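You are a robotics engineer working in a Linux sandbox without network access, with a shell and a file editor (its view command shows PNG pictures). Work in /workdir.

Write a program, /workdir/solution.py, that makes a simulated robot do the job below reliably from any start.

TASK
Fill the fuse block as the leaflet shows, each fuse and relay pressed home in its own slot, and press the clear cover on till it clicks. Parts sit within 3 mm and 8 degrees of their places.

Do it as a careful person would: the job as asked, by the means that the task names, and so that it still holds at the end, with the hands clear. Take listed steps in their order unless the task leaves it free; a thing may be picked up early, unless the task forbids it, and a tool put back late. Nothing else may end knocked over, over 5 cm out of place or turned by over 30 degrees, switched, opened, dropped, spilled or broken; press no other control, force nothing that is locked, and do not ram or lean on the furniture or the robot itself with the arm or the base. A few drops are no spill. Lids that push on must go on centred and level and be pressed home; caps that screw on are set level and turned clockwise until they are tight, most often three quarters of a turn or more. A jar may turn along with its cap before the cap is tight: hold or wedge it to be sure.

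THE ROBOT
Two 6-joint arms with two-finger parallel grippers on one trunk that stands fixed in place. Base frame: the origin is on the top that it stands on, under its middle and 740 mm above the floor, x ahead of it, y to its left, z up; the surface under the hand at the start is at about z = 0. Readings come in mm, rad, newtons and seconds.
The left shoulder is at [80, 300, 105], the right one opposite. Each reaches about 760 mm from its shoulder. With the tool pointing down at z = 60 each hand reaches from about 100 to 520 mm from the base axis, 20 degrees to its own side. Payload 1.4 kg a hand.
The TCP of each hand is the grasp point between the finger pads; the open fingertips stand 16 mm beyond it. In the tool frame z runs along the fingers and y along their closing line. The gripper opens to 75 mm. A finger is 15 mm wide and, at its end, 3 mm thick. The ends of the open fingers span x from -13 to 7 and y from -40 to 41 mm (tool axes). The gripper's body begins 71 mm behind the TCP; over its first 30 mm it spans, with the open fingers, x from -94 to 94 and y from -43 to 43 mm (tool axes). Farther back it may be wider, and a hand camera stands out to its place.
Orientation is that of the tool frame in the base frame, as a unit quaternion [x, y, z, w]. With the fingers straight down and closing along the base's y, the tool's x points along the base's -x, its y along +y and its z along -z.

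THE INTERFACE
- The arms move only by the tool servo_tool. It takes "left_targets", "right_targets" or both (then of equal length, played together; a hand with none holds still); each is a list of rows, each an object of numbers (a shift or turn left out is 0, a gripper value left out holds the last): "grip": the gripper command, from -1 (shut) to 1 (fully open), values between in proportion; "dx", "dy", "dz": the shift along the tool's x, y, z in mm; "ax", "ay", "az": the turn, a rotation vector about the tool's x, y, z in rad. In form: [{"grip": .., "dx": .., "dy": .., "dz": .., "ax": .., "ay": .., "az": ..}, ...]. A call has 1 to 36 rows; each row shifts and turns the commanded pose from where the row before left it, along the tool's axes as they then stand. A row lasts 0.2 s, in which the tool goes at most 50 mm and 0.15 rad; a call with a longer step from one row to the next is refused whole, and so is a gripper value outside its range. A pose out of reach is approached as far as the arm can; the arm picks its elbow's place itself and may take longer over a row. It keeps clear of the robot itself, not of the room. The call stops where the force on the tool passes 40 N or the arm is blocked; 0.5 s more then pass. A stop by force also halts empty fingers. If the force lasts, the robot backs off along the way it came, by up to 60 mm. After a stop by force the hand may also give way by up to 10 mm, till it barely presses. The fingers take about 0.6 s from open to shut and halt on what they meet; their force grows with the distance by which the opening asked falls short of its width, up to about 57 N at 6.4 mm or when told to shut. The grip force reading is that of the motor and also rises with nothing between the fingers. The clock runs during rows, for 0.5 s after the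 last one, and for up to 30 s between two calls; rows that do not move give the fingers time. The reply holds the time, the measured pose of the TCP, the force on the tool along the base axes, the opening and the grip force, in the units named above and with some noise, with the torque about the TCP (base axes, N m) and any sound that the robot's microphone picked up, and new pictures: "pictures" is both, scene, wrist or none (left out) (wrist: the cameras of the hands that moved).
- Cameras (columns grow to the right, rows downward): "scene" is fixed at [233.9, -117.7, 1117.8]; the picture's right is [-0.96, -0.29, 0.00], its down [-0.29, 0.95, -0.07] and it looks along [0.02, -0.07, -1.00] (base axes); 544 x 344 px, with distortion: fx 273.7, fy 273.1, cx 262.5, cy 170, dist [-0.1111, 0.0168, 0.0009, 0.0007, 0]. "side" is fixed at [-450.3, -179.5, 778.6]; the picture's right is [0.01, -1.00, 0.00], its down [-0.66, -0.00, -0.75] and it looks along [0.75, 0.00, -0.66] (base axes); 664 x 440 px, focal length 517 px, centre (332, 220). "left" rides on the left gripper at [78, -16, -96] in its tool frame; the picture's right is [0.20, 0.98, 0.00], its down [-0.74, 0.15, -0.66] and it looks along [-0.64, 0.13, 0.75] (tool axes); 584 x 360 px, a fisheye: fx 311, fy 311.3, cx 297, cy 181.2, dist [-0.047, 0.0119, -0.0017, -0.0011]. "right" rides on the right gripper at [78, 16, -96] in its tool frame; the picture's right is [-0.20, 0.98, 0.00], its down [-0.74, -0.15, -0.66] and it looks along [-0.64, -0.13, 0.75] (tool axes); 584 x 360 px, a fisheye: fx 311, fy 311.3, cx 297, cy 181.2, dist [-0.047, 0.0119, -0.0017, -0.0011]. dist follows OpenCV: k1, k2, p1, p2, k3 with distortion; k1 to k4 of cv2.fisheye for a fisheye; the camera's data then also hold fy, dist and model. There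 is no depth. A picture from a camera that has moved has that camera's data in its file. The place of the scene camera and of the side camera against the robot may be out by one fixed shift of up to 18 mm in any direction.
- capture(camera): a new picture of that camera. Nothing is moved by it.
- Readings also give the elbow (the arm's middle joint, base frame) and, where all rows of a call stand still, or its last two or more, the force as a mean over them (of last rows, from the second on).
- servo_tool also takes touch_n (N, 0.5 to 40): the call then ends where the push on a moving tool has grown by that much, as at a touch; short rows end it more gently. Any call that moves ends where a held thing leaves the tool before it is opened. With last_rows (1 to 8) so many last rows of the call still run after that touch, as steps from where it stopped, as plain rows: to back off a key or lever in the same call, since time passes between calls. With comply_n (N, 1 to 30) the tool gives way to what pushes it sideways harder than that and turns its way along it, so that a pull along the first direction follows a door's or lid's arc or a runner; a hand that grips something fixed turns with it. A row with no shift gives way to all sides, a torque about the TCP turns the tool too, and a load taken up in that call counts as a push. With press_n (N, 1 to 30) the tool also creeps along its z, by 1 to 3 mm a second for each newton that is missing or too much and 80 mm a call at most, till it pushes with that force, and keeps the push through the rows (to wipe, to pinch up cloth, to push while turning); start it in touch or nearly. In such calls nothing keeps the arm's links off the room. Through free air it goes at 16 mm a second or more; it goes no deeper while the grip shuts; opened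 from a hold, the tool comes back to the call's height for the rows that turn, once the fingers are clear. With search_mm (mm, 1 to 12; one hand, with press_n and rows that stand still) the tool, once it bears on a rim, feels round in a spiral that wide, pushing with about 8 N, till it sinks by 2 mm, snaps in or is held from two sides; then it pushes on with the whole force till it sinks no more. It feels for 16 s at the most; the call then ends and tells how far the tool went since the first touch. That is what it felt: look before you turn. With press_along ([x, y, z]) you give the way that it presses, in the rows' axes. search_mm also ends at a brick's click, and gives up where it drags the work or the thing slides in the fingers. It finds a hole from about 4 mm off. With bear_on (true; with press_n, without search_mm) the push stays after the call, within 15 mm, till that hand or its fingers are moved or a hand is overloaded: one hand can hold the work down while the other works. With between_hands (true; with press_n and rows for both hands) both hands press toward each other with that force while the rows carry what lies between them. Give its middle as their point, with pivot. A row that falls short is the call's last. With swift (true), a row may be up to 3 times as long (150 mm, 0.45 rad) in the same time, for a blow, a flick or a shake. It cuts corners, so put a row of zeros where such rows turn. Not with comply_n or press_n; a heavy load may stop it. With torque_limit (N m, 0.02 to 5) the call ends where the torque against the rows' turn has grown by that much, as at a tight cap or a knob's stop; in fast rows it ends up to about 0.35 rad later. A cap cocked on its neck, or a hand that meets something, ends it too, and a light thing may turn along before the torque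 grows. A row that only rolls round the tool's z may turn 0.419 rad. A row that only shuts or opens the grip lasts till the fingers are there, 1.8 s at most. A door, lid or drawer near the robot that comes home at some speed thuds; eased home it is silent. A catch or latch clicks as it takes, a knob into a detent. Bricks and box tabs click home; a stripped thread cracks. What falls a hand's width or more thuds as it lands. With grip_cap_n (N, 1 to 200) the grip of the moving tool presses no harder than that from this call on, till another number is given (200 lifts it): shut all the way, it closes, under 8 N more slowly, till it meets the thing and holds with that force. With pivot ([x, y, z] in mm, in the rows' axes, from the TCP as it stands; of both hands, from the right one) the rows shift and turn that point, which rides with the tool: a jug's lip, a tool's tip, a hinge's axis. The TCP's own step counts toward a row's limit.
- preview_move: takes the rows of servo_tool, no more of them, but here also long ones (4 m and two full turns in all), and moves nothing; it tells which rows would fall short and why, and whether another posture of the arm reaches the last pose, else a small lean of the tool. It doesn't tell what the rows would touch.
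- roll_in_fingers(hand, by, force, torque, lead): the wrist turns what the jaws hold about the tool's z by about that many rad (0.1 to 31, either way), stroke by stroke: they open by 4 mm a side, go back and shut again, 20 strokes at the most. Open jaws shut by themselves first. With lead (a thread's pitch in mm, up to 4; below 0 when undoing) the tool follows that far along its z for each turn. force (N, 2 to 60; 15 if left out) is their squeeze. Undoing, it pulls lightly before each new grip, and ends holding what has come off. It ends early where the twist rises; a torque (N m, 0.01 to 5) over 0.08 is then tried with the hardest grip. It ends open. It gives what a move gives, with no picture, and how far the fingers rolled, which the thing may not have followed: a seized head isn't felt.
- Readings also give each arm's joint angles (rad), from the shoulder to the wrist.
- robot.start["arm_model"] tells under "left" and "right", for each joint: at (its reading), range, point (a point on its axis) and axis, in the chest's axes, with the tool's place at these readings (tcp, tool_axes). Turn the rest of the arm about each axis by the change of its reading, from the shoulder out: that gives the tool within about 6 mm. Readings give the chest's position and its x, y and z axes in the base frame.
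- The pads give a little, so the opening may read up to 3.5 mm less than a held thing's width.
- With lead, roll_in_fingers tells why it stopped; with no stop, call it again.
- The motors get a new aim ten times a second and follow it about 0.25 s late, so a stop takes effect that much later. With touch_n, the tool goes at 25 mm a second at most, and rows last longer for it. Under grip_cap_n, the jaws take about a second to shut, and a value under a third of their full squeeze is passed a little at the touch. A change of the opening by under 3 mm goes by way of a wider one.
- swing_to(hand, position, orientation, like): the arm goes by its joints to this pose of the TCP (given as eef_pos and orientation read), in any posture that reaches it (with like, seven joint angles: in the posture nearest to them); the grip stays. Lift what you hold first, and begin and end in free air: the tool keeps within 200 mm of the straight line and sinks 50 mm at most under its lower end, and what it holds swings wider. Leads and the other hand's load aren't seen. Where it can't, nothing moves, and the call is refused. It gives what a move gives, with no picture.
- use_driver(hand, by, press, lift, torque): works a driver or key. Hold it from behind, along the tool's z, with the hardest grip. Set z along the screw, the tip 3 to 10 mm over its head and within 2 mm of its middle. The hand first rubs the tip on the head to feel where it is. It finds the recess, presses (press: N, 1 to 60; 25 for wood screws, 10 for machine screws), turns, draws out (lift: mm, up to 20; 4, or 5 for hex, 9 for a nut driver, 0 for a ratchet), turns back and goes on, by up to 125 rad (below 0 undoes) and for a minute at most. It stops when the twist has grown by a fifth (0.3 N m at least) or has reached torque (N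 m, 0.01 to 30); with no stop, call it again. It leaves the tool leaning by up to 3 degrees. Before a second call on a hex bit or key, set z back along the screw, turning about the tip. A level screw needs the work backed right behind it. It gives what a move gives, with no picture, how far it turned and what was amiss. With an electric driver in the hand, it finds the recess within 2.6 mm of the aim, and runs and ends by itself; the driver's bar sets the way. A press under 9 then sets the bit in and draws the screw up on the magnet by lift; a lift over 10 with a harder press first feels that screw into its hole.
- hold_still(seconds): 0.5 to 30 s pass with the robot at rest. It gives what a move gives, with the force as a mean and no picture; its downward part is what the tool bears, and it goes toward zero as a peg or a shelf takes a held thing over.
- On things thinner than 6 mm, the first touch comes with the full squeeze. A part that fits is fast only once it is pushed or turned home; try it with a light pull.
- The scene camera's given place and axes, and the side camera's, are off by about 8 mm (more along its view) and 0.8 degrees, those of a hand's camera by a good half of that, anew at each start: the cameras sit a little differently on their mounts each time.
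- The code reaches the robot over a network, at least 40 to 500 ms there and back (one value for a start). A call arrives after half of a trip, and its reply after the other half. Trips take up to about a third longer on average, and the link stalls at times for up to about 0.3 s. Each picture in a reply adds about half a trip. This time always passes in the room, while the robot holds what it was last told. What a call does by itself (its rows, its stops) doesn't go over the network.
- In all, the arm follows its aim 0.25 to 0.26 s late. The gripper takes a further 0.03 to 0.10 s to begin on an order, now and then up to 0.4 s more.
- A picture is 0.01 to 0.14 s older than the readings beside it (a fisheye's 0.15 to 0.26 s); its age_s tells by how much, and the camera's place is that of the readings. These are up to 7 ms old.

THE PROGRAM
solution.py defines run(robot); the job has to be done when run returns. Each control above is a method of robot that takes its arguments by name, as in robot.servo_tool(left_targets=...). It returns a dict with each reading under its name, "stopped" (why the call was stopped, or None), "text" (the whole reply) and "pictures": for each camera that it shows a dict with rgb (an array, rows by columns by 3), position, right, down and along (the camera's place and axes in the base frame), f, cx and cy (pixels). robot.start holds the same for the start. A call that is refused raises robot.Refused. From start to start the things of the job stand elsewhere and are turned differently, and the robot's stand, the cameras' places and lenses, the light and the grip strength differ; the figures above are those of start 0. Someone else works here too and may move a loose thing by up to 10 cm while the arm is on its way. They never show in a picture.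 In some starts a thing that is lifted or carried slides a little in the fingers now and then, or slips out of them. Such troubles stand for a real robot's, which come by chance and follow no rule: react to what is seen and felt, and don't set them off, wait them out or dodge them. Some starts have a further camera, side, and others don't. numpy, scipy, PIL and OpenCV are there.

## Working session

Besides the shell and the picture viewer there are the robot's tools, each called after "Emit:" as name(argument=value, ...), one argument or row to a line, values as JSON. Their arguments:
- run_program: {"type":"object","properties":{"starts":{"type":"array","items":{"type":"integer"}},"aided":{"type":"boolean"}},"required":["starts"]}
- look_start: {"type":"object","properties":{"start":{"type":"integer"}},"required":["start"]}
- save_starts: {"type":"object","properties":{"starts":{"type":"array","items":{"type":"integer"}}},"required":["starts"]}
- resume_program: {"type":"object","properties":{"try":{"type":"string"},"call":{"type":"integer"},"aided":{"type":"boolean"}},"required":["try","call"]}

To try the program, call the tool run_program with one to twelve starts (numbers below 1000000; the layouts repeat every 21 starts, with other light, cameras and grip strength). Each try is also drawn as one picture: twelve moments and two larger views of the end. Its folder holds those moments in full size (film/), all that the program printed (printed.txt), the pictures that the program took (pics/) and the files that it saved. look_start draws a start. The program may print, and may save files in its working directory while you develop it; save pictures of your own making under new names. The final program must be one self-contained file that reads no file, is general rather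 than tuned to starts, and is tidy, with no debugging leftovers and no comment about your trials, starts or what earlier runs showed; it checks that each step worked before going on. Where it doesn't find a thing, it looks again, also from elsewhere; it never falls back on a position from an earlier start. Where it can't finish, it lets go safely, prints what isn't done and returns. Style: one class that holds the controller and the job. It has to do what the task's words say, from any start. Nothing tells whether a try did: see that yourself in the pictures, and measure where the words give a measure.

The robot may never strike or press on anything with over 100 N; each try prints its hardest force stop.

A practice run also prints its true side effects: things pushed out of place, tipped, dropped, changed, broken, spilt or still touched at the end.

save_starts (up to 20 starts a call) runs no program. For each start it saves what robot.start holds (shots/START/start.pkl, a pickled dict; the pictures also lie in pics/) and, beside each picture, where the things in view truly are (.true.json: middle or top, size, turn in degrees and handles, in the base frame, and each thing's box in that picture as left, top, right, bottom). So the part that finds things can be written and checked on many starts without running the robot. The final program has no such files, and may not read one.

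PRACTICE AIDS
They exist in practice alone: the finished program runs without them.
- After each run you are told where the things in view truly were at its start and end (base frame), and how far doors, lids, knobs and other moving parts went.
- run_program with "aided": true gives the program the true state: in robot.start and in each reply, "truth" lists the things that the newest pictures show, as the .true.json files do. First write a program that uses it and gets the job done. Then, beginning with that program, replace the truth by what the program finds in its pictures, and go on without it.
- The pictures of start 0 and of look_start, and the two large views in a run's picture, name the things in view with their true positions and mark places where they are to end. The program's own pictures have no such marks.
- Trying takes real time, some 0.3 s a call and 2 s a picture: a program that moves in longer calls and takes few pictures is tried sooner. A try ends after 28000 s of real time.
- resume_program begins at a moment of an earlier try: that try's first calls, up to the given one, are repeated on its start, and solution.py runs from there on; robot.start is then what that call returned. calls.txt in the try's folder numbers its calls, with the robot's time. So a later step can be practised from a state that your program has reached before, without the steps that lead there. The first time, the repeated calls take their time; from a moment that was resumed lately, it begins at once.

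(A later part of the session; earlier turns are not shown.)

```bash
cd /workdir && sed -n 325,343p src/a_head.py; cat src/c_calib.py src/d_scene.py src/e_fit.py
```

```text
    points = [np.c_[backs, share * thick, levels] for share in (0, 0.5, 1)]
    points += [np.c_[np.full(len(levels), FINGER_FRONT), share * thick, levels] for share in (0, 1)]
    return np.vstack(points + [TIP, TIP + thick[0] * Y])


FINGER = finger_edges()
FINGER_END = FINGER[FINGER[:, 2] > 3] * (1, 0, 1)
ORIENTATIONS, FLAT_COUNT = box_orientations()
SHAPES = {kind: part_shape(kind) for kind in BODIES}
BARE_BODIES = {kind: make_shape([box(size)]) for kind, size in BODIES.items()}
RIM = np.vstack([np.linspace((-0.3, 0.5, 0), (0.3, 0.5, 0), 4) @ turn(Z * quarter * np.pi / 2) for quarter in range(4)])
FLIPS = [np.eye(3), turn(X * np.pi)]
CUBE_TURNS = FLIPS + [turn(sign * axis * np.pi / 2) for axis in (X, Y) for sign in (1, -1)]


class Setback(Exception):
    """A step did not work."""


    # ---- Pictures ----

    @staticmethod
    def make_view(picture):
        left, _, right = np.linalg.svd(np.stack([picture[key] for key in ("right", "down", "along")], 1))
        rgb = np.asarray(picture["rgb"], np.float32)
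        return Record(rgb=rgb, grey=cv2.cvtColor(rgb, cv2.COLOR_RGB2GRAY),
                      pose=pose(picture["position"], left @ right),
                      focal=np.array([picture["f"], picture.get("fy", picture["f"])]),
                      centre=np.array([picture["cx"], picture["cy"]]),
                      dist=np.r_[picture.get("dist", ()), np.zeros(5)], fisheye=picture.get("model") == "fisheye",
                      arm=None, free=np.ones(rgb.shape[:2], np.float32), paints={}, maps={})

    def look(self, arm):
        """A view from a hand's camera, taken at rest, with its true pose and the gripper masked out."""
        self.send(arm, [], still=1, pictures="wrist")
        view = self.make_view(self.reply["pictures"][arm.name])
        view.arm, view.joints, view.opening = arm, arm.joints, self.width(arm)
        view.pose = self.camera(arm, view.joints)
        self.mask_gripper(view)
        self.balance(view, self.block)
        return view

    def mask_gripper(self, view):
        arm = view.arm
        camera = arm.mount @ nudge(arm.mount_error)
        hidden = np.zeros(view.grey.shape, np.uint8)
        pieces = [np.array([(x, side * (view.opening / 2 + y), z) for z, back, thickness in pair
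                            for x in (back, FINGER_FRONT) for y in (-0.5, thickness)])
                  for side in (-1, 1) for pair in zip(FINGER_PROFILE, FINGER_PROFILE[1:])]
        pieces += [corners((-98, y, -95), (9, y + 13, -55)) for y in range(-65, 65, 13)]
        for piece in pieces:
            cv2.fillConvexPoly(hidden, cv2.convexHull(np.round(project(view, piece, camera)).astype(np.int32)), 1)
        reach = 3 if arm.calibrated else 41
        lit = cv2.circle(np.zeros_like(hidden), np.round(view.centre).astype(int), round(view.focal[0]), 1, -1)
        view.free = (lit > cv2.dilate(hidden, np.ones((reach, reach), np.uint8))).astype(np.float32)

    def viewpoint(self, arm, target, distance, axes, up=0.25):
        """The posture that shows a target from a distance, `up` rad from the picture's middle, or None."""
        sight = axes @ arm.mount[:3, :3] @ (0, -np.sin(up), np.cos(up))
        joints = self.joints_for(arm, pose(target - distance * sight - axes @ arm.mount[:3, 3], axes), 0.06)
        if joints is None or sight[2] > -0.4:
            return None
        hand = np.vstack([self.hand_points(arm, FULL_OPENING), arm.load])
        return joints if self.room(arm, joints, self.furniture(), hand) > (12 if arm.calibrated else 35) else None

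    # ---- The block, and calibrating the arms on it ----

    @staticmethod
    def draw_face():
        """The block's face as its sockets are printed, and the patches of it that can be matched."""
        points = grid(MAP_SIZE, 4 * MAP_SCALE)
        face, patches = np.full(points.shape[:2], 22, np.float32), []

        def paint(x, y, width, depth, grey):
            face[np.ix_(np.abs(points[:, 0, 1] - y) < depth / 2, np.abs(points[0, :, 0] - x) < width / 2)] = grey

        for kind, _, x, y in PLAN:
            (width, depth), slots = SOCKETS[kind]
            paint(x, y, width, depth, 60)
            for dx, dy, wide, deep in slots:
                paint(x + dx, y + dy, wide + 2.4, deep + 2.4, 130)
                paint(x + dx, y + dy, wide, deep, 19)
            if kind == "relay":
                paint(x, y - 14.4, 22.2, 2.2, 175)
            patches.append((x, y + 1.5, width + 6, depth + 3))
        face = cv2.resize(face, None, fx=0.25, fy=0.25, interpolation=cv2.INTER_AREA)
        return cv2.GaussianBlur(face, (0, 0), 1.5), patches

    def learn_labels(self, views):
        """Adds the printed labels to the face, so that it is known with the sockets filled."""
        points = apply(self.block, grid(MAP_SIZE, MAP_SCALE))
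        total, weights = self.face * 1e-9, 1e-9
        for view in views:
            pixels = project(view, points, self.block @ view.in_block)
            sight = apply(self.block, view.in_block[:3, 3]) - points
            distance = np.linalg.norm(sight, axis=-1)
            weight = (sample(view.free, pixels) > 0.999) * (sight[..., 2] / distance * (150 / distance) ** 2) ** 3
            total, weights = total + weight * sample(view.grey, pixels), weights + weight
        self.face = (total / weights).astype(np.float32)
        self.face_patches += [(x + dx, y - SOCKETS[kind][0][1] / 2 - 4.7, 15, 9)
                              for kind, _, x, y in PLAN for dx in (-7.5, 7.5)]

    def search_block(self, view, middle, reach, yaws):
        """Score and pose of the best match of the whole block within reach of a place."""
        scale = 0.5
        points = grid(PLATE_SIZE, scale)
        template = np.zeros(points.shape[:2], np.float32)
        inside = (np.abs(points[..., :2]) < np.array(FACE_SIZE) / 2).all(-1)
        face = cv2.GaussianBlur(self.face, (0, 0), 4)
        template[inside] = sample(face, (points[inside][:, :2] + np.array(MAP_SIZE) / 2) * MAP_SCALE)
        for kind, _, x, y in PLAN:
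            template[(np.abs(points[..., :2] - (x, y - SOCKETS[kind][0][1] / 2 - 5, )) < (13, 2.5)).all(-1)] = 100
        template[~inside] = 80
        template = cv2.GaussianBlur(template, (0, 0), 1)[4:-4, 13:-13]
        area = grid(np.array(template.shape[::-1]) / scale + 2 * reach, scale)
        best = (-1.0, None)
        for yaw in yaws:
            frame = pose((*middle[:2], FACE_Z), turn(Z * yaw))
            pixels = project(view, apply(frame, area))
            image, free = sample(view.grey, pixels), sample(view.free, pixels)
            level = np.percentile(image[free > 0.5], 60) if free.max() > 0.5 else 1
            image = np.where(free > 0.5, np.minimum(image, 1.3 * level), 0.5 * level).astype(np.float32)
            score, offset = best_match(cv2.GaussianBlur(image, (0, 0), 0.7), template)
            if score > best[0]:
                best = (score, frame @ pose((*offset / scale, 0)))
        return best

    def match_patch(self, view, camera, patch, reach):
        """How well a patch of the face shows near its place, for a camera's pose in the block's frame, and its pixel."""
        middle = np.r_[patch[:2], 0]
        points = grid(patch[2:], MAP_SCALE) + middle
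        template = sample(self.face, (points[..., :2] + np.array(MAP_SIZE) / 2) * MAP_SCALE - 0.5)
        window = grid((np.array(template.shape[::-1]) + 2 * round(reach * MAP_SCALE)) / MAP_SCALE, MAP_SCALE)
        score, offset = best_match(sample(view.grey, project(view, window + middle, camera)), template)
        shift = np.r_[offset / MAP_SCALE, 0]
        free = sample(view.free, project(view, points[::3, ::3] + shift, camera)).min() > 0.5
        return score * free, project(view, middle + shift, camera)

    def sight_block(self, view, block, reaches, doubt):
        """Fits the camera's pose in the block's frame to the printed face; False if too little of it shows.

        doubt tells by how many mm the camera may be from where it is thought to be.
        """
        camera = thought = inverse(block) @ view.pose
        usual = doubt * np.repeat((1, 0.005), 3)
        for reach in reaches:
            points, pixels = [], []
            for patch in self.face_patches:
                score, pixel = self.match_patch(view, camera, patch, reach)
                if score > 0.7:
                    points.append((*patch[:2], 0))
                    pixels.append(pixel)
            if len(points) < 4 or np.linalg.svd(points - np.mean(points, 0))[1][1] < min(doubt - 5, 15):
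                return False

            def misses(values):
                return np.r_[(project(view, points, thought @ nudge(values)) - pixels).ravel(), 0.2 * values / usual]

            fit = least_squares(misses, difference(thought, camera), loss="cauchy", f_scale=0.5, x_scale=usual)
            camera = thought @ nudge(fit.x)
        if np.median(np.abs(fit.fun[:-6])) > 0.3:
            return False
        view.patches = len(points)
        view.in_block, view.spread = camera, 0.2 ** 2 * np.linalg.inv(fit.jac.T @ fit.jac)
        return True

    def seen_block(self, view, block):
        """The block's pose as a view shows it, which takes up what the calibration missed; else the pose given."""
        return view.pose @ inverse(view.in_block) if self.sight_block(view, block, (5, 1.5), 1.5) else block

    def find_fingertips(self, arm):
        """The open fingertips, in the tool frame and as pixels: their edges are in all the sightings."""
        lens, camera = arm.sightings[0], arm.mount @ nudge(arm.mount_error)
        slope = [np.linalg.norm(np.gradient(view.rgb, axis=(0, 1)), axis=(0, 3)) for view in arm.sightings]
        image = np.mean([np.sqrt(each) for each in slope], 0) ** 2
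        tips = []
        for side in (-1, 1):
            mark = np.array([FINGER_FRONT, side * FULL_OPENING / 2, 16])
            pixel = project(lens, mark, camera)
            outline = np.array([(x, side * (FULL_OPENING / 2 + y), z) for z, back, thickness in FINGER_PROFILE[:4]
                                for x in (back, FINGER_FRONT) for y in (0, thickness - 1)])
            hull = cv2.convexHull(np.round((project(lens, outline, camera) - pixel + (20, 10)) * 4 - 0.5).astype(np.int32))
            template = cv2.polylines(np.zeros((160, 160), np.float32), [hull], True, 1.0, 3)
            template = cv2.GaussianBlur(cv2.resize(template, (40, 40), interpolation=cv2.INTER_AREA), (0, 0), 0.9)
            window = sample(image, pixel + (0, 10) + grid((110, 110), 1)[..., :2])
            score, offset = best_match(window, template)
            if score > 0.5:
                tips.append((mark, pixel + offset))
        return tips

    def adjust(self, arm, tips=()):
        """Fits the arm's stand, joint zeros and camera mount to its sightings; the worker also places the block."""
        block, leads = self.block, arm is self.worker
        usual = np.r_[np.array([100, 100, 0.2]) * (1 if leads else 1e-6), np.array([0.4, 0.7, 0.7, 1.5, 1.5, 2.5]) * DEG,
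                      np.full(3, 4.0), np.full(3, 0.6 * DEG), np.full(2, 1e-4 if leads else 12), 3, DEG, DEG]
        weights = []
        for view in arm.sightings:
            here = self.camera(arm, view.joints)
            play = slopes(lambda joints: difference(here, self.camera(arm, joints)), view.joints)
            play = play * DEG * np.array([0.06, 0.04, 0.04, 0.06, 0.05, 0.06])
            weights.append(np.linalg.cholesky(np.linalg.inv(view.spread + play @ play.T)).T)

        def misses(scaled):
            place, arm.offsets, arm.mount_error, arm.stand_error = np.split(scaled * usual, (3, 9, 15))
            self.block = block @ pose((*place[:2], 0), turn(Z * place[2]))
            arm.stand = pose(arm.base) @ nudge(np.r_[arm.stand_error, 0])
            result = [weight @ difference(self.camera(arm, view.joints), self.block @ view.in_block)
                      for view, weight in zip(arm.sightings, weights)]
            result += [(project(arm.sightings[0], mark, arm.mount @ nudge(arm.mount_error)) - pixel) / 0.5
                       for mark, pixel in tips]
            return np.concatenate(result + [scaled])

        start = np.r_[np.zeros(3), arm.offsets, arm.mount_error, arm.stand_error] / usual
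        fit = least_squares(misses, start, loss="soft_l1", f_scale=2.0, max_nfev=30)
        return np.sqrt(np.mean(misses(fit.x) ** 2))

    def calibration_posture(self, arm, used):
        """The posture showing the block that differs most from those used so far."""
        options = []
        outward = heading(self.block[:3, 3] - arm.base)
        for _ in range(1500):
            axes = downward(outward + self.random.uniform(-2.0, 2.0), self.random.uniform(-0.5, 0.7),
                            self.random.uniform(-0.7, 0.7))
            joints = self.viewpoint(arm, self.block[:3, 3], self.random.uniform(170, 330), axes, 0.3)
            if joints is not None and apply(inverse(self.block), self.camera(arm, joints)[:3, 3])[2] > 120:
                options.append(joints)
            if len(options) == 40:
                break
        if not options:
            raise Setback("the %s hand cannot look at the block" % arm.name)
        if not used:
            return min(options, key=lambda joints: self.camera(arm, joints)[2, 2] + abs(joints[5]) / 3)
        return max(options, key=lambda joints: np.linalg.norm((used - joints) * (2, 2, 2, 2, 1.5, 0.8), axis=1).min())

    def calibrate(self, arm, wanted=10):
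        """Looks at the block from many sides, to learn where the hand truly is for what its joints read."""
        self.set_opening(arm, FULL_OPENING)
        used = []
        for _ in range(3 * wanted):
            used.append(self.calibration_posture(arm, used))
            try:
                self.travel(arm, used[-1], still=1)
            except Setback:
                continue
            view = self.look(arm)
            yaw = heading(self.block[:, 0])
            wide = len(arm.sightings) < 2
            _, block = self.search_block(view, self.block[:3, 3], 70 if wide else 20,
                                         yaw + DEG * (np.arange(-9, 10, 1.5) if wide else np.arange(-2, 3, 2)))
            if not self.sight_block(view, block, (7, 3, 1.5), 30):
                continue
            arm.sightings.append(view)
            tips = self.find_fingertips(arm) if len(arm.sightings) >= 4 else ()
            arm.calibrated = self.adjust(arm, tips) < 2 and len(tips) == 2
            if arm.calibrated and len(arm.sightings) >= wanted:
                return
        if not arm.calibrated:
            raise Setback("the %s hand could not be calibrated on the block" % arm.name)

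    # ---- The table ----

    @staticmethod
    def balance(view, frame):
        """Adds to a view its colours as they would be with the mat at its usual green."""
        points = apply(frame, grid((900, 700), 0.1) * (1, 1, 0)) * (1, 1, 0)
        pixels = project(view, points)
        colours = sample(view.rgb, pixels)[sample(view.free, pixels) > 0.99]
        tints = np.log(colours[:, ::2] + 2) - np.log(colours[:, 1:2] + 2)
        green = (tints[:, 0] < -0.2) & (tints[:, 1] < -0.08) & (colours[:, 1] > 25)
        mat = np.median(colours[green], 0) if green.sum() > 30 else MAT
        view.colours = view.rgb * (MAT / mat).astype(np.float32)
        tint = np.log(view.colours[..., ::2] + 4) - np.log(view.colours[..., 1:2] + 4)
        view.off_mat = np.linalg.norm(tint - np.log((MAT[::2] + 4) / (MAT[1] + 4)), axis=-1).astype(np.float32)

    def find_leaflet(self, views, middle, stages):
        """The middle of the leaflet's lower edge: where white board rises from the mat.

        Each stage gives the size of the area to search, the step and the turns to try.
        """
        images = [cv2.GaussianBlur(((view.off_mat > 0.2) * (view.colours.min(-1) > MAT[1]) * np.float32(1)
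                                    - (view.off_mat < 0.15)) * view.free, (0, 0), 1) for view in views]
        slope, half = np.array([0, np.sin(LEAN), np.cos(LEAN)]), LEAFLET_SIZE[0] / 2
        row, column = np.linspace(-200, 200, 21)[:, None] * X, np.linspace(10, 130, 9)[:, None] * slope
        for size, step, yaws in stages:
            points = np.vstack([row + step * slope, column - (half - step) * X, column + (half - step) * X,
                                row - step * Y, column - (half + step) * X, column + (half + step) * X])
            signs, places, options = np.repeat((1, -1), len(points) // 2), grid(size, 1 / step).reshape(-1, 3), []
            for yaw in yaws:
                spots = apply(middle, places[:, None] + points @ turn(Z * yaw * DEG).T)
                scores = sum(sample(image, project(view, spots)) @ signs for view, image in zip(views, images))
                options.append((scores.max(), yaw, places[scores.argmax()]))
            _, yaw, place = max(options, key=lambda option: option[0])
            middle = middle @ pose(place, turn(Z * yaw * DEG))
        return middle

    # ---- Fitting shapes to pictures ----

    @staticmethod
    def paint(view, colour):
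        """How much each pixel of a balanced view has a colour, from 0 to 1."""
        if colour not in view.paints:
            hue, saturation, value = cv2.split(cv2.cvtColor(cv2.GaussianBlur(view.colours, (0, 0), 0.6), cv2.COLOR_RGB2HSV))
            if colour in HUES:
                off = np.abs((hue - HUES[colour] + 180) % 360 - 180)
                near = ramp(off, 30, 20) if colour in ("green", "blue") else ramp(off, 15, 10)
                least = {"red": 0.25, "blue": 0.25, "green": 0.35}.get(colour, 0.33)
                amount = near * ramp(saturation - 8 / (value + 1), least, least + 0.12)
            elif colour == "brass":
                amount = ramp(np.abs(hue - 45), 30, 20) * ramp(saturation, 0.2, 0.35)
            elif colour == "black":
                amount = ramp(value, 55, 35) * ramp(view.off_mat, 0.08, 0.2)
            else:
                amount = ramp(view.off_mat, 0.1, 0.24) * ramp(saturation, 0.4, 0.3) * ramp(value, 25, 45)
            view.paints[colour] = amount.astype(np.float32)
        return view.paints[colour]

    def in_sight(self, view, points):
        """Which points are in the picture and not behind the gripper."""
        pixels = project(view, points)
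        inside = ((pixels > 4) & (pixels < np.array(view.grey.shape[::-1]) - 5)).all(-1)
        if view.arm is None or not len(points):
            return inside
        eye = (view.arm.mount @ nudge(view.arm.mount_error))
        local = apply(eye @ inverse(view.pose), points)
        levels = np.r_[np.arange(17.0, -30, -1.5), np.arange(-30, -90, -5)]
        share = (levels - local[:, 2:]) / (eye[2, 3] - local[:, 2:] + 1e-9)
        x, y = (local[:, axis, None] + share * (eye[axis, 3] - local[:, axis, None]) for axis in (0, 1))
        z, back, thickness = np.array(FINGER_PROFILE[::-1]).T
        beside = np.abs(y) - view.opening / 2
        finger = (beside > -1) & (beside < np.interp(levels, z, thickness) + 1)
        blocked = (finger | (levels < -55) & (np.abs(y) < 66)) & (share > 0) & (share < 1)
        return inside & ~(blocked & (x < FINGER_FRONT + 1) & (x > np.interp(levels, z, back) - 1)).any(1)

    def outline(self, view, shape, frame, blades=True):
        """The visible points on a shape's outline: their numbers, their pixels and the way outward from these."""
        eye = apply(inverse(frame), view.pose[:3, 3])
        facing = (shape.faces @ eye - (shape.faces * shape.points[:, None]).sum(-1)) > 0
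        chosen = np.flatnonzero((facing[:, 0] != facing[:, 1]) & (shape.on_body | blades))
        chosen = chosen[~hidden_by(shape.boxes, shape.points[chosen], eye)]
        chosen = chosen[self.in_sight(view, apply(frame, shape.points[chosen]))]
        points = shape.points[chosen]
        pixels, along, out = project(view, apply(frame, [points, points + 0.1 * shape.ways[chosen],
                                                         points + 0.1 * shape.faces[chosen].sum(1)]))
        across = unit((along - pixels)[:, ::-1] * (1, -1))
        return chosen, pixels, across * np.sign(((out - pixels) * across).sum(1))[:, None]

    def find_edges(self, view, pixels, outward, reach, colour=None):
        """How far out from each pixel an edge lies, and how clear it is; with a colour, the edge of that colour."""
        steps = np.arange(-reach - 2, reach + 2.1, 0.5)
        spots = pixels[:, None] + outward[:, None] * steps[:, None]
        if colour:
            total = np.cumsum(sample(self.paint(view, colour), spots), 1)
            scores = (2 * total[:, 4:-4] - total[:, :-8] - total[:, 8:]) / 4
        else:
            line = sample(view.colours, spots)
            scores = np.linalg.norm(line[:, 5:-3] - line[:, 3:-5], axis=-1) / 40
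        steps, rows = steps[4:-4], np.arange(len(pixels))
        best = (scores * (1 - 0.4 * (steps / reach) ** 2))[:, 1:-1].argmax(1) + 1
        before, peak, after = (scores[rows, best + i] for i in (-1, 0, 1))
        fraction = np.clip((before - after) / np.minimum(2 * (before - 2 * peak + after), -1e-6), -1, 1)
        return steps[best] + 0.5 * fraction - 0.25 * bool(colour), ramp(peak, 0.12, 0.5) * (np.abs(fraction) < 1)

    def search_outline(self, view, shape, frame, shifts):
        """For each of many shifts of a shape, the share of its outline that lies on edges in a view."""
        chosen, _, outward = self.outline(view, shape, frame)
        pixels = project(view, apply(frame, shape.points[chosen]) + shifts[:, None])
        contrast = np.linalg.norm(sample(view.colours, pixels + outward) - sample(view.colours, pixels - outward), axis=-1)
        return ramp(contrast, 5, 25).sum(1) / (len(chosen) + 3)

    def fit_shape(self, views, shape, frame, colour, prior, reaches=(6, 3, 0, 0, 0)):
        """Moves a shape until its outline lies on the edges in the views; gives its pose, its spread and the views.

        prior gives weighted misses for a pose. A reach in pixels seeks the colour's border, 0 any edge close by.
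        All views but the last may shift a little, since the arm's pose is not known to the pixel.
        """
        given, count = views, len(views)
        views = [Record(**vars(view)) for view in given]
        usual = np.r_[np.full(3, 10.0), np.ones(3), np.tile((1.0, 1.0, 0.4), count - 1), 0.01, 0.01, 0.4 if count > 1 else 0.12]
        for reach in reaches:
            rows, misses, weights = [], [], []
            for index, view in enumerate(views):
                chosen, pixels, outward = self.outline(view, shape, frame, blades=not reach)
                if not len(chosen):
                    continue
                miss, clear = self.find_edges(view, pixels, outward, reach or 2, colour if reach else None)
                points = shape.points[chosen]
                moved = project(view, apply(frame, points + 0.01 * np.eye(3)[:, None])) - pixels
                shift = (moved * outward).sum(-1).T / 0.01
                own = np.kron(np.arange(count) == index, np.c_[outward, np.ones(len(chosen))])
                rows.append(np.hstack([shift, np.cross(points, shift), own]))
                misses.append(miss)
                weights.append(clear * np.where(shape.on_body[chosen], 1, 0.5))
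            if not rows:
                return frame, np.diag(usual[:6] ** 2), views
            rows, misses, weights = np.vstack(rows), np.concatenate(misses), np.concatenate(weights)
            pull = slopes(lambda values: prior(frame @ nudge(values)), np.zeros(6))
            known = np.diag(usual ** -2)
            known[:6, :6] += pull.T @ pull
            shifts = np.ravel([(*(view.centre - first.centre), 0) for view, first in zip(views, given)])
            back = np.r_[pull.T @ prior(frame), shifts / usual[6:] ** 2]
            step, scale = np.zeros(len(usual)), 0.3 + 0.25 * reach
            for widening in (4, 2, 1, 1):
                trust = weights / (1 + ((misses - rows @ step) / (scale * widening)) ** 2) / (2 * scale) ** 2
                information = known + rows.T @ (rows * trust[:, None])
                step = np.linalg.solve(information, rows.T @ (trust * misses) - back)
            frame = frame @ nudge(step)
            for view, shift in zip(views, step[6:].reshape(-1, 3)):
                view.centre = view.centre + shift[:2]
        return frame, np.linalg.inv(information)[:6, :6], views

    def agreement(self, views, shape, frame):
        """The shares of the body's outline and of the blades' outline that lie on edges in the views."""
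        scores, on_body = [np.zeros(0)], [np.zeros(0, bool)]
        for view in views:
            chosen, pixels, outward = self.outline(view, shape, frame)
            if len(chosen):
                miss, clear = self.find_edges(view, pixels, outward, 2)
                scores.append(clear * ramp(np.abs(miss), 1.5, 0.5))
                on_body.append(shape.on_body[chosen])
        scores, on_body = np.concatenate(scores), np.concatenate(on_body)
        return tuple((scores[chosen].sum() + 0.6) / (chosen.sum() + 3) for chosen in (on_body, ~on_body))
```

```bash
cd /workdir && cat src/f_find.py src/f_parts.py
```

```text
    # ---- Looking for the things on the table ----

    def screens(self):
        """The frames and boxes that hide what lies behind them."""
        posts = [box((80, 80, 1200))] + [box((80, 80, 160), arm.base * (1, 1, 0)) for arm in self.arms]
        return [(self.block, [box((*BODY_SIZE, FACE_Z - 1), -FACE_Z * Z)]), (pose(), posts),
                (self.leaflet @ pose(axes=turn(-X * LEAN)), [box((LEAFLET_SIZE[0], 4, LEAFLET_SIZE[1]), 2 * Y)])]

    def shows(self, view, points):
        """How well a view shows points, from 0 where they are hidden or far to 1."""
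        sight = view.pose[:3, 3] - points
        distance = np.linalg.norm(sight, axis=1)
        worth = sample(view.free, project(view, points)) * ramp(distance, 750, 280) * ramp(sight[:, 2] / distance, 0.25, 0.7)
        for frame, boxes in self.screens():
            chosen, local = np.flatnonzero(worth), inverse(frame)
            worth[chosen] *= ~hidden_by(np.array(boxes), apply(local, points[chosen]), apply(local, view.pose[:3, 3]))
        return worth

    def look_at(self, targets, distances, merit):
        """Takes the view with the most merit among those that the busy arm can take of the targets, or None."""
        arm = self.busy
        options, trial = [], Record(**vars(arm.sightings[0]))
        self.set_opening(arm, FULL_OPENING)
        for attempt in range(1500):
            target = targets[self.random.integers(len(targets))]
            yaw = heading(target - arm.base) + self.random.uniform(-2.0, 2.0)
            axes = downward(yaw, self.random.uniform(-0.7, 0.7), self.random.uniform(-0.6, 0.6))
            joints = self.viewpoint(arm, target, self.random.uniform(*distances) + attempt / 10, axes, self.random.uniform(0.1, 0.35))
            if joints is not None:
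                trial.pose = self.camera(arm, joints)
                options.append((merit(trial) / (1 + 0.15 * np.abs(joints - arm.command).max()), joints))
            if len(options) == 60:
                break
        for worth, joints in sorted(options, key=lambda option: -option[0])[:3]:
            try:
                if worth > 0:
                    self.travel(arm, joints, still=1)
                    return self.look(arm)
            except Setback:
                continue
        return None

    def scan(self, views, points, most):
        """Adds views until the points have been shown well twice, as far as they can be."""
        lack = np.maximum(1.4 - sum(self.shows(view, points) for view in views), 0) * np.ones(len(points))
        for _ in range(most):
            if lack.sum() < 0.03 * len(points):
                break
            view = self.look_at(points[lack > 0], (250, 450),
                                lambda trial: np.minimum(self.shows(trial, points), lack).sum() - 0.015 * len(points))
            if view is None:
                break
            views.append(view)
            lack = np.maximum(lack - self.shows(view, points), 0)
            self.trace('scan', lack.sum() / len(points))

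    def table_points(self):
        """Points over the part of the table where loose things can lie."""
        points = apply(self.block, grid(SEARCH_SIZE, 1 / 35).reshape(-1, 3)) * (1, 1, 0) + 12 * Z
        behind = apply(inverse(self.leaflet), points)
        points = points[(np.abs(behind[:, 0]) > LEAFLET_SIZE[0] / 2) | (behind[:, 1] < 0)]
        points[(np.abs(apply(inverse(self.block), points)[:, :2]) < np.array(BODY_SIZE) / 2).all(1), 2] += FACE_Z
        solids = [solid(frame, *each) for frame, boxes in self.screens() for each in boxes]
        return points[(distance_to_solids(points, solids) > 5) & (points[:, 0] > -30)]

    @staticmethod
    def covered(view, things):
        """The pixels of a view that look onto any of the things, each being a frame with boxes."""
        size, eye = np.array(view.grey.shape[::-1]), view.pose[:3, 3]
        ways = rays(view, grid(size, 1 / 3)[..., :2] + (size - 1) / 2)
        hits = np.zeros(ways.shape[:2], np.float32)
        for frame, boxes in things:
            local, boxes = inverse(frame), np.array(boxes)
            sight, reach = apply(frame, boxes.mean((0, 1))) - eye, np.linalg.norm(np.ptp(boxes, axis=(0, 1)))
            near = np.linalg.norm(np.cross(ways, sight), axis=-1) < reach
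            hits[near] += hidden_by(boxes, apply(local, eye + 1500 * ways[near]), apply(local, eye))
        return cv2.resize(hits, size) > 0.1

    def unexplained(self, view, colour):
        """The pixels of a view where nothing that is known already could show a colour."""
        known = self.covered(view, self.screens()[-1:] + [(part.frame, part.shape.boxes + ((-1.5,) * 3, (1.5,) * 3))
                                                          for part in self.parts + [self.cover] if part and part.sure])
        if colour in HUES:
            return view.free * ~known
        things = self.screens() + [(frame, [each + ((-2, -2, 0), (2, 2, 1))]) for frame, each in self.fixtures()]
        things += [(pose(), [box((76, 206, 8), arm.base * (1, 1, 0)) for arm in self.arms] + [box((110, 110, 60))]),
                   (self.frames(view.arm, view.joints)[1], [box((110, 110, 340), -40 * Z)]),
                   (self.leaflet, [box((LEAFLET_SIZE[0], 180, 6), 90 * Y)])]
        pale = cv2.morphologyEx(np.uint8(view.colours.min(-1) > 80), cv2.MORPH_OPEN, np.ones((7, 7), np.uint8)) > 0
        on_block = pale & self.covered(view, self.screens()[:1])
        return view.free * ~known * (on_block | ~self.covered(view, things))

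    def evidence(self, views, colour, heights):
        """For each height, a map of the bench: how well the views agree that a colour is there."""
        points = apply(self.block, grid(BENCH_SIZE, 1 / CELL)) * (1, 1, 0)
        totals = np.zeros((2, len(heights), points[..., 0].size), np.float32)
        for view in views:
            unexplained, paint = self.unexplained(view, colour), self.paint(view, colour)
            images = unexplained * (cv2.dilate(paint, None) if colour in HUES else paint), unexplained
            for level, height in enumerate(heights):
                if height not in view.maps:
                    raised = points.reshape(-1, 3) + height * Z
                    weight = self.shows(view, raised).astype(np.float32)
                    chosen = np.flatnonzero(weight)
                    view.maps[height] = chosen, weight[chosen], project(view, raised[chosen]).astype(np.float32)
                chosen, weight, pixels = view.maps[height]
                for total, image in zip(totals, images):
                    total[level, chosen] += weight * sample(image, pixels)
        return (totals[0] / (totals[1] + 0.15)).reshape(len(heights), *points.shape[:2])

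    def find_patches(self, evidence, size, gap, count, least):
        """The scores and level poses of the best rectangles in a map that are clear a gap away from their rim."""
        points = grid((2 * CELL * int(max(size) * 0.72 / CELL + gap / CELL + 6) + CELL,) * 2, 1 / CELL)
        yaws = np.arange(0, np.pi, 6 / max(size)) if size[0] != size[1] else [0]
        scores = []
        for yaw in yaws:
            beyond = (np.abs(points @ turn(Z * yaw))[..., :2] - np.array(size) / 2).max(-1)
            inside, ring = ramp(beyond, CELL / 2, -CELL / 2), (beyond > gap) & (beyond < gap + 12)
            scores.append(cv2.filter2D(evidence, -1, inside / inside.sum() - ring / ring.sum()))
        best, scores, found = np.argmax(scores, 0), np.max(scores, 0), []
        places = grid(BENCH_SIZE, 1 / CELL) - FACE_Z * Z
        while len(found) < count and scores.max() > least:
            at = np.unravel_index(scores.argmax(), scores.shape)
            found.append((scores[at], self.block @ pose(places[at], turn(Z * yaws[best[at]]))))
            scores[np.linalg.norm(places - places[at], axis=-1) < max(size) + 8] = 0
        return found

    def best_views(self, views, points, count):
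        """The views that show points best, from different sides."""
        middle, chosen = np.mean(points, 0), []
        sights = np.array([view.pose[:3, 3] - middle for view in views]).reshape(-1, 3)
        worth = np.array([self.shows(view, points).mean() ** 2 for view in views]) / np.linalg.norm(sights, axis=1) ** 2
        while len(chosen) < count and worth.max(initial=0) > 1e-7:
            chosen.append(views[worth.argmax()])
            worth *= np.minimum(np.linalg.norm(unit(sights) - unit(sights[worth.argmax()]), axis=1) / 0.6, 1) ** 2
        return chosen[::-1]

    def fit_level(self, views, shape, frame, colour, reaches):
        """Fits a shape that stands level on the table to views."""
        def prior(new):
            return np.r_[new[2, :2] / 0.004, (new[2, 3] - frame[2, 3]) / 0.5]

        return self.fit_shape(views, shape, frame, colour, prior, reaches)[0]

    def find_cover(self, views):
        """Finds the cover by its handle."""
        self.cover = None
        for _, frame in self.find_patches(self.evidence(views, "black", [LID[2] + 12])[0], BODIES["cover"][:2], 8, 1, 0.4):
            frame = self.fit_level(self.best_views(views, frame[None, :3, 3] + 70 * Z, 2), SHAPES["cover"],
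                                   shifted(frame, LID[2] * Z), "black", (8, 5, 3, 0, 0))
            self.cover = self.make_part("cover", "black", frame)
            self.cover.sure = True

    def find_furnishings(self, views):
        """Finds the leaflet and the holders."""
        self.leaflet = self.find_leaflet(views, self.leaflet, [((160, 130), 8, range(-8, 9, 2)), ((24, 24), 3, np.arange(-2, 2.1, 0.5))])
        self.holders = []
        pale = self.evidence(views, "grey", [HOLDERS[0][2]])[0]
        for size in HOLDERS:
            for _, frame in self.find_patches(pale, size[:2], 2, 1, 0.55):
                shape = make_shape([box(size)], 6)
                frame = self.fit_level(self.best_views(views, apply(frame, shape.corners[1::2]), 3), shape, frame, "grey", (8, 5, 3, 0, 0))
                self.holders.append(Record(frame=frame, shape=shape))
                local = apply(inverse(frame) @ self.block, grid(BENCH_SIZE, 1 / CELL))[..., :2]
                pale[(np.abs(local) < np.array(size[:2]) / 2 + 6).all(-1)] = 0

    @staticmethod
    def make_part(kind, colour, frame):
        return Record(kind=kind, colour=colour, shape=SHAPES[kind], frame=frame, sure=False, flat=True, home=False, carried=False,
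                      failures=0)


    # ---- Finding how a part lies ----

    @staticmethod
    def middle(part):
        return apply(part.frame, part.shape.middle)

    def clues(self, view, part, frame):
        """Two images of a view: +1 where it shows a part's colour and -1 where it does not, and its edges."""
        scale = view.focal[0] / np.linalg.norm(view.pose[:3, 3] - frame[:3, 3])
        brush = cv2.getStructuringElement(cv2.MORPH_ELLIPSE, (2 * round(2.2 * scale) + 1,) * 2)
        paint = self.paint(view, part.colour)
        foreign = np.maximum(ramp(view.off_mat, 0.28, 0.14), 0.2) if part.colour in HUES else 1
        signed = cv2.morphologyEx(paint - (1 - paint) * foreign, cv2.MORPH_CLOSE, brush) * self.unexplained(view, part.colour)
        slope = np.linalg.norm(np.gradient(cv2.GaussianBlur(view.colours, (0, 0), 0.7), axis=(0, 1)), axis=(0, 3))
        return [cv2.GaussianBlur(image, (0, 0), scale * part.shape.size[0] / 30) for image in (signed, ramp(slope, 3, 10) * view.free)]

    @staticmethod
    def coverage(views, clues, size, axes, middles):
        """For many poses of a box: the means of the colour clues over its faces and of the edge clues on their rims."""
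        face = np.vstack([grid((1, 1), 5).reshape(-1, 3), RIM]) + Z / 2
        colour, edges, area, count = 0, 0, 1e-3, 1e-3
        for view, (signed, slope) in zip(views, clues):
            facing = unit(view.pose[:3, 3] - middles[0]) @ axes
            for axis in range(3):
                points = np.sign(facing[:, axis, None, None]) * (np.roll(face, axis + 1, 1) * size) @ axes.transpose(0, 2, 1)
                pixels, share = project(view, middles[:, None] + points), np.abs(facing[:, axis]) * size.min() / size[axis]
                colour, area = colour + share * sample(signed, pixels[:, :-len(RIM)]).mean(1), area + share
                edges, count = edges + np.sqrt(share) * sample(slope, pixels[:, -len(RIM):]).mean(1), count + np.sqrt(share)
        return colour / len(views), edges / count, colour / area

    def search_body(self, views, clues, shape, middle, doubt, flat):
        """The pose in which a body fits the clues best, found by narrowing down random trials."""
        axes = np.resize(ORIENTATIONS[:FLAT_COUNT] if flat else ORIENTATIONS, (len(ORIENTATIONS), 3, 3))
        middles = middle + self.random.normal(0, doubt, (len(axes), 3)) * (1, 1, 1.4)
        for spread in (0.5, 0.35, 0.25, 0.15, 0.08, 0):
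            colour, edges, _ = self.coverage(views, clues, shape.size, axes, middles)
            best = np.argsort(-colour - (1.5 if np.ptp(shape.size) < 2 else 0.3) * edges)[:60].repeat(8)
            twists = self.random.normal(0, 0.35 * spread, (len(best), 3)) * (Z if flat else 1)
            axes = Rotation.from_rotvec(twists).as_matrix() @ axes[best]
            middles = middles[best] + self.random.normal(0, doubt * spread, (len(best), 3))
        return pose(middles[0] - axes[0] @ shape.middle, axes[0])

    def fill(self, views, clues, part):
        """How much of a part's silhouette has its colour, up to 1."""
        return self.coverage(views, clues, part.shape.size, part.frame[None, :3, :3], self.middle(part)[None])[2][0]

    def height_above_support(self, part, frame):
        """How far a part that lies flat is above the nearest level on which it could rest, or stand in a slot."""
        lowest, middle = self.lowest(frame, part.shape.corners), apply(frame, part.shape.middle)
        gaps = [lowest]
        for place, (low, high) in self.fixtures():
            local, top = apply(inverse(place), middle), place[2, 3] + high[2]
            if (local > low - 3)[:2].all() and (local < high + 3)[:2].all():
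                slotted = frame[2, 2] > 0.9 and min(abs(top - FACE_Z), abs(top - HOLDERS[0][2])) < 1
                gaps.append(lowest - np.clip(lowest, top - slotted * BLADE_LENGTHS[part.kind], top))
        return min(gaps, key=abs)

    def oddness(self, part, frame, flat):
        """How unlikely it is that a part rests in a pose: one that is not flat must lean on something."""
        if flat:
            return 0.3 * ramp(abs(self.height_above_support(part, frame)), 1.5, 5) + 0.05 * (frame[2, 2] < -0.9)
        points = apply(frame, part.shape.points)
        others = [(other.frame, other.shape.boxes[0]) for other in self.parts if other is not part]
        gap = distance_to_solids(points, [solid(place, *each) for place, each in self.fixtures() + others]).min()
        return 0.15 + 0.3 * ramp(-points[:, 2].min(), 1.5, 5) + 0.3 * ramp(abs(gap), 3, 6)

    def blades_seen(self, views, part, frame):
        """How well the views show blades where a pose would have them, from -1 to 1; 0 if they would be hidden."""
        shape, total, count = part.shape, 0, 0
        inner = np.vstack([np.linspace(low + (high - low) * 0.3, high - (high - low) * 0.3, 4) for low, high in shape.boxes[1:]])
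        for view in views:
            points = inner[~hidden_by(shape.boxes[:1], inner, apply(inverse(frame), view.pose[:3, 3]))]
            paint = self.paint(view, "brass" if part.kind == "relay" else "grey")
            total += (2 * sample(paint, project(view, apply(frame, points))) - 1).sum()
            count += len(points)
        return total / (count + len(inner) / 2)

    def numerals_seen(self, views, part, frame):
        """How well the views show numerals on a fuse's top and none between its blades, from -1 to 1."""
        size, total = part.shape.size, 0
        for view in views if part.colour in HUES else ():
            facing = unit(view.pose[:3, 3] - frame[:3, 3]) @ frame[:3, 2]
            points = grid((2, 2), 2) * size[1] / 5 + (facing > 0) * size[2] * Z
            total += ramp(abs(facing), 0.3, 0.7) * np.sign(facing) * (1 - 2 * sample(self.paint(view, part.colour), project(view, apply(frame, points))).mean())
        return total / len(views)

    def read_relay(self, views, part):
        """Reads a relay's colour from the face that is up, and turns its frame so that the stripe is on the near side."""
        up = np.abs(part.frame[2, :3]).argmax()
        face = part.shape.middle + np.roll(grid((16, 16), 0.5).reshape(-1, 3) + 14 * Z * np.sign(part.frame[2, up]), up + 1, 1)

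        def brightness(points):
            return np.median([np.median(sample(view.colours, project(view, points))) for view in views])

        part.colour = "white" if brightness(apply(part.frame, face)) > 165 else "grey"
        if part.frame[2, 2] > 0.6:
            frames = [part.frame @ pose(axes=turn(Z * quarter * np.pi / 2)) for quarter in range(4)]
            greys = np.array([brightness(apply(frame, STRIPE)) for frame in frames])
            part.frame = frames[greys.argmin()]
            return greys.min() < 0.6 * np.sort(greys)[1]
        return True

    def resolve(self, part, views):
        """Finds a part's pose from views of its rough place, and how well it is filled; it is sure if one pose fits best."""
        part.sure, shape, body = False, part.shape, BARE_BODIES[part.kind]
        clues, options = [self.clues(view, part, part.frame) for view in views], []
        start = part.frame
        for doubt, flat in ((6, True), (2, True), (6, False), (2, False)):
            middle = apply(start if doubt < 3 else part.frame, shape.middle)
            start = self.search_body(views, clues, body, middle, doubt, flat)
            found, _, moved = self.fit_shape(views, body, start, part.colour, self.leaning_prior(body, start, flat, 3), (2, 0, 0, 0))
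            for axes in CUBE_TURNS if part.kind == "relay" else FLIPS:
                frame = turned(found, axes, shape.middle)
                edges, blade_edges = self.agreement(moved, shape, frame)
                blades = self.blades_seen(moved, part, frame)
                numerals = self.numerals_seen(moved, part, frame)
                score = edges + 0.15 * blades + 0.3 * blade_edges + 0.15 * numerals - self.oddness(part, frame, flat)
                options.append((score, frame, flat, edges, blades, blade_edges, numerals))
        options.sort(key=lambda option: -option[0])
        score, frame, part.flat = options[0][:3]
        rival = max(option[0] for option in options if option[1][:3, 2] @ frame[:3, 2] < 0.7)
        gap = self.height_above_support(part, frame) if part.flat else self.lowest(frame, shape.corners)
        snaps = gap < 3.5 * part.flat
        frame = shifted(frame, -gap * snaps * Z)
        part.frame, _, moved = self.fit_shape(views, shape, frame, part.colour,
                                              self.leaning_prior(shape, frame, part.flat, 0.2 if snaps and gap else 3), (3, 0, 0, 0))
        fill = self.fill(moved, clues, part)
        legible = part.kind != "relay" or self.read_relay(moved, part)
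        part.sure = legible and score > 0.5 and score - rival > 0.1 and fill > 0.3
        self.trace('resolve', part.kind, part.colour, part.flat, np.array([score, rival, fill, gap, *options[0][3:]]), part.sure)
        return fill

    @staticmethod
    def leaning_prior(shape, frame, flat, doubt):
        """Weighted misses that keep a shape near its height, and level if it is flat."""
        def prior(new):
            rise = apply(new, shape.middle)[2] - apply(frame, shape.middle)[2]
            return np.r_[(new[2, :3] - frame[2, :3]) / (0.004 if flat else 0.15), rise / doubt]

        return prior

    def insight(self, view, part, others):
        """How much a view tells about a part, beyond what other views do."""
        middle = self.middle(part)
        points = middle + corners(*box(part.shape.size[0] * np.array([0.6, 0.6, 0.1])))
        sight, clear = view.pose[:3, 3] - middle, self.shows(view, points)
        things = [(frame, each[None]) for frame, each in self.fixtures()]
        things += [(other.frame, other.shape.boxes) for other in self.parts + [self.cover] if other and other is not part]
        for frame, boxes in things if clear.any() else ():
            clear *= ~hidden_by(boxes, apply(inverse(frame), points), apply(inverse(frame), view.pose[:3, 3]))
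        apart = min([np.linalg.norm(unit(sight) - unit(other.pose[:3, 3] - middle)) / 0.8 for other in others] + [1])
        return clear.mean() ** 2 * apart * ramp(unit(sight)[2], 1.15, 0.88) * min(200 / np.linalg.norm(sight), 1.2) ** 2

    def examine(self, part, views, most=4):
        """Looks at a part from several sides until its pose is sure; False if it is not there."""
        misses = 0
        for left in range(most, -1, -1):
            chosen, worths = [], []
            for _ in range(3):
                insights = [self.insight(view, part, chosen) for view in views]
                if max(insights, default=0) > 0.03:
                    chosen.append(views[np.argmax(insights)])
                    worths.append(max(insights))
            self.trace('worths', np.array(worths))
            if len(chosen) > 1 and (worths[1] > 0.45 or left <= most - 2):
                before = part.frame
                if self.resolve(part, chosen[::-1]) < 0.15:
                    part.frame, misses = before, misses + (worths[0] > 0.3)
                part.sure &= worths[1] > 0.2
                if part.sure or misses == 2:
                    return part.sure
            good = [view for view, worth in zip(chosen, worths) if worth > 0.45]
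            view = left and self.look_at([self.middle(part)], (140, 200), lambda trial: self.insight(trial, part, good))
            if not view:
                return not misses
            views.append(view)

    def likely_places(self, maps, heights, size):
        """The places at which maps for several heights show a patch as of a body, the clearest first."""
        inside = (np.abs(grid(BENCH_SIZE, 1 / CELL)[..., :2]) < np.array(SEARCH_SIZE) / 2 + 30).all(-1)
        side = min(size[1] + 2, 22)
        peaks = [(score * (1 - height / 300), frame[:3, 3] + height * Z) for height, level in zip(heights, maps)
                 for score, frame in self.find_patches(level * inside, (side, side), 14, 6, 0.22)]
        places = []
        for score, place in sorted(peaks, key=lambda peak: -peak[0]):
            if all(np.linalg.norm((place - other)[:2]) > size[0] for other in places):
                places.append(place)
                self.trace('peak', round(score, 2), apply(inverse(self.block), place))
        return places[:6]

    def missing(self, kind, colour):
        """How many parts of a kind are not known for sure; fuses are also told apart by colour."""
        def count(pairs):
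            return sum(pair[0] == kind and (kind == "relay" or pair[1] == colour) for pair in pairs)

        return count(PLAN) - count((part.kind, part.colour) for part in self.parts if part.sure)

    def find_parts(self, views):
        """Finds the parts that are not known for sure, and how they lie."""
        heights = (4, 13, 24, 50)
        for kind, colour in dict.fromkeys((kind, colour if colour in HUES else "grey") for kind, colour, _, _ in PLAN[::-1]):
            if self.missing(kind, colour) <= 0:
                continue
            for place in self.likely_places(self.evidence(views, colour, heights), heights, BODIES[kind]):
                part = self.make_part(kind, colour, pose(place - SHAPES[kind].middle))
                if self.missing(kind, colour) > 0 and self.is_new(part, 0.6) and self.examine(part, views):
                    self.parts = [other for other in self.parts if other.sure or not self.same_place(part, other, 0.6)]
                    self.parts += [part] * self.is_new(part, 0.35)

    def same_place(self, part, other, share):
        return part.kind == other.kind and np.linalg.norm(self.middle(part) - self.middle(other)) < share * part.shape.size[0]

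    def is_new(self, part, share):
        return not any(self.same_place(part, other, share) for other in self.parts if other.sure)

    def survey(self, views):
        """Looks over the table, adding to the views given, and finds all that is loose on it."""
        self.scan(views, self.table_points(), 16)
        self.parts = [part for part in self.parts if part.sure]
        if not self.cover:
            self.find_cover(views)
        if len(self.holders) < len(HOLDERS):
            self.find_furnishings(views)
        self.find_parts(views)

    def find_again(self, part):
        """Looks for a part that may have moved: where it was, and then around there."""
        views, place, points = [], self.middle(part), self.table_points()
        self.use(min(self.arms, key=lambda arm: np.linalg.norm(place - arm.base) + 200 * (arm is self.helper)))
        if part is self.cover or not self.examine(part, views):
            self.parts = [other for other in self.parts if other is not part]
            self.scan(views, points[np.linalg.norm(points - place, axis=1) < 170], 5)
            if part is self.cover:
                self.find_cover(views)
            self.find_parts(views)
```

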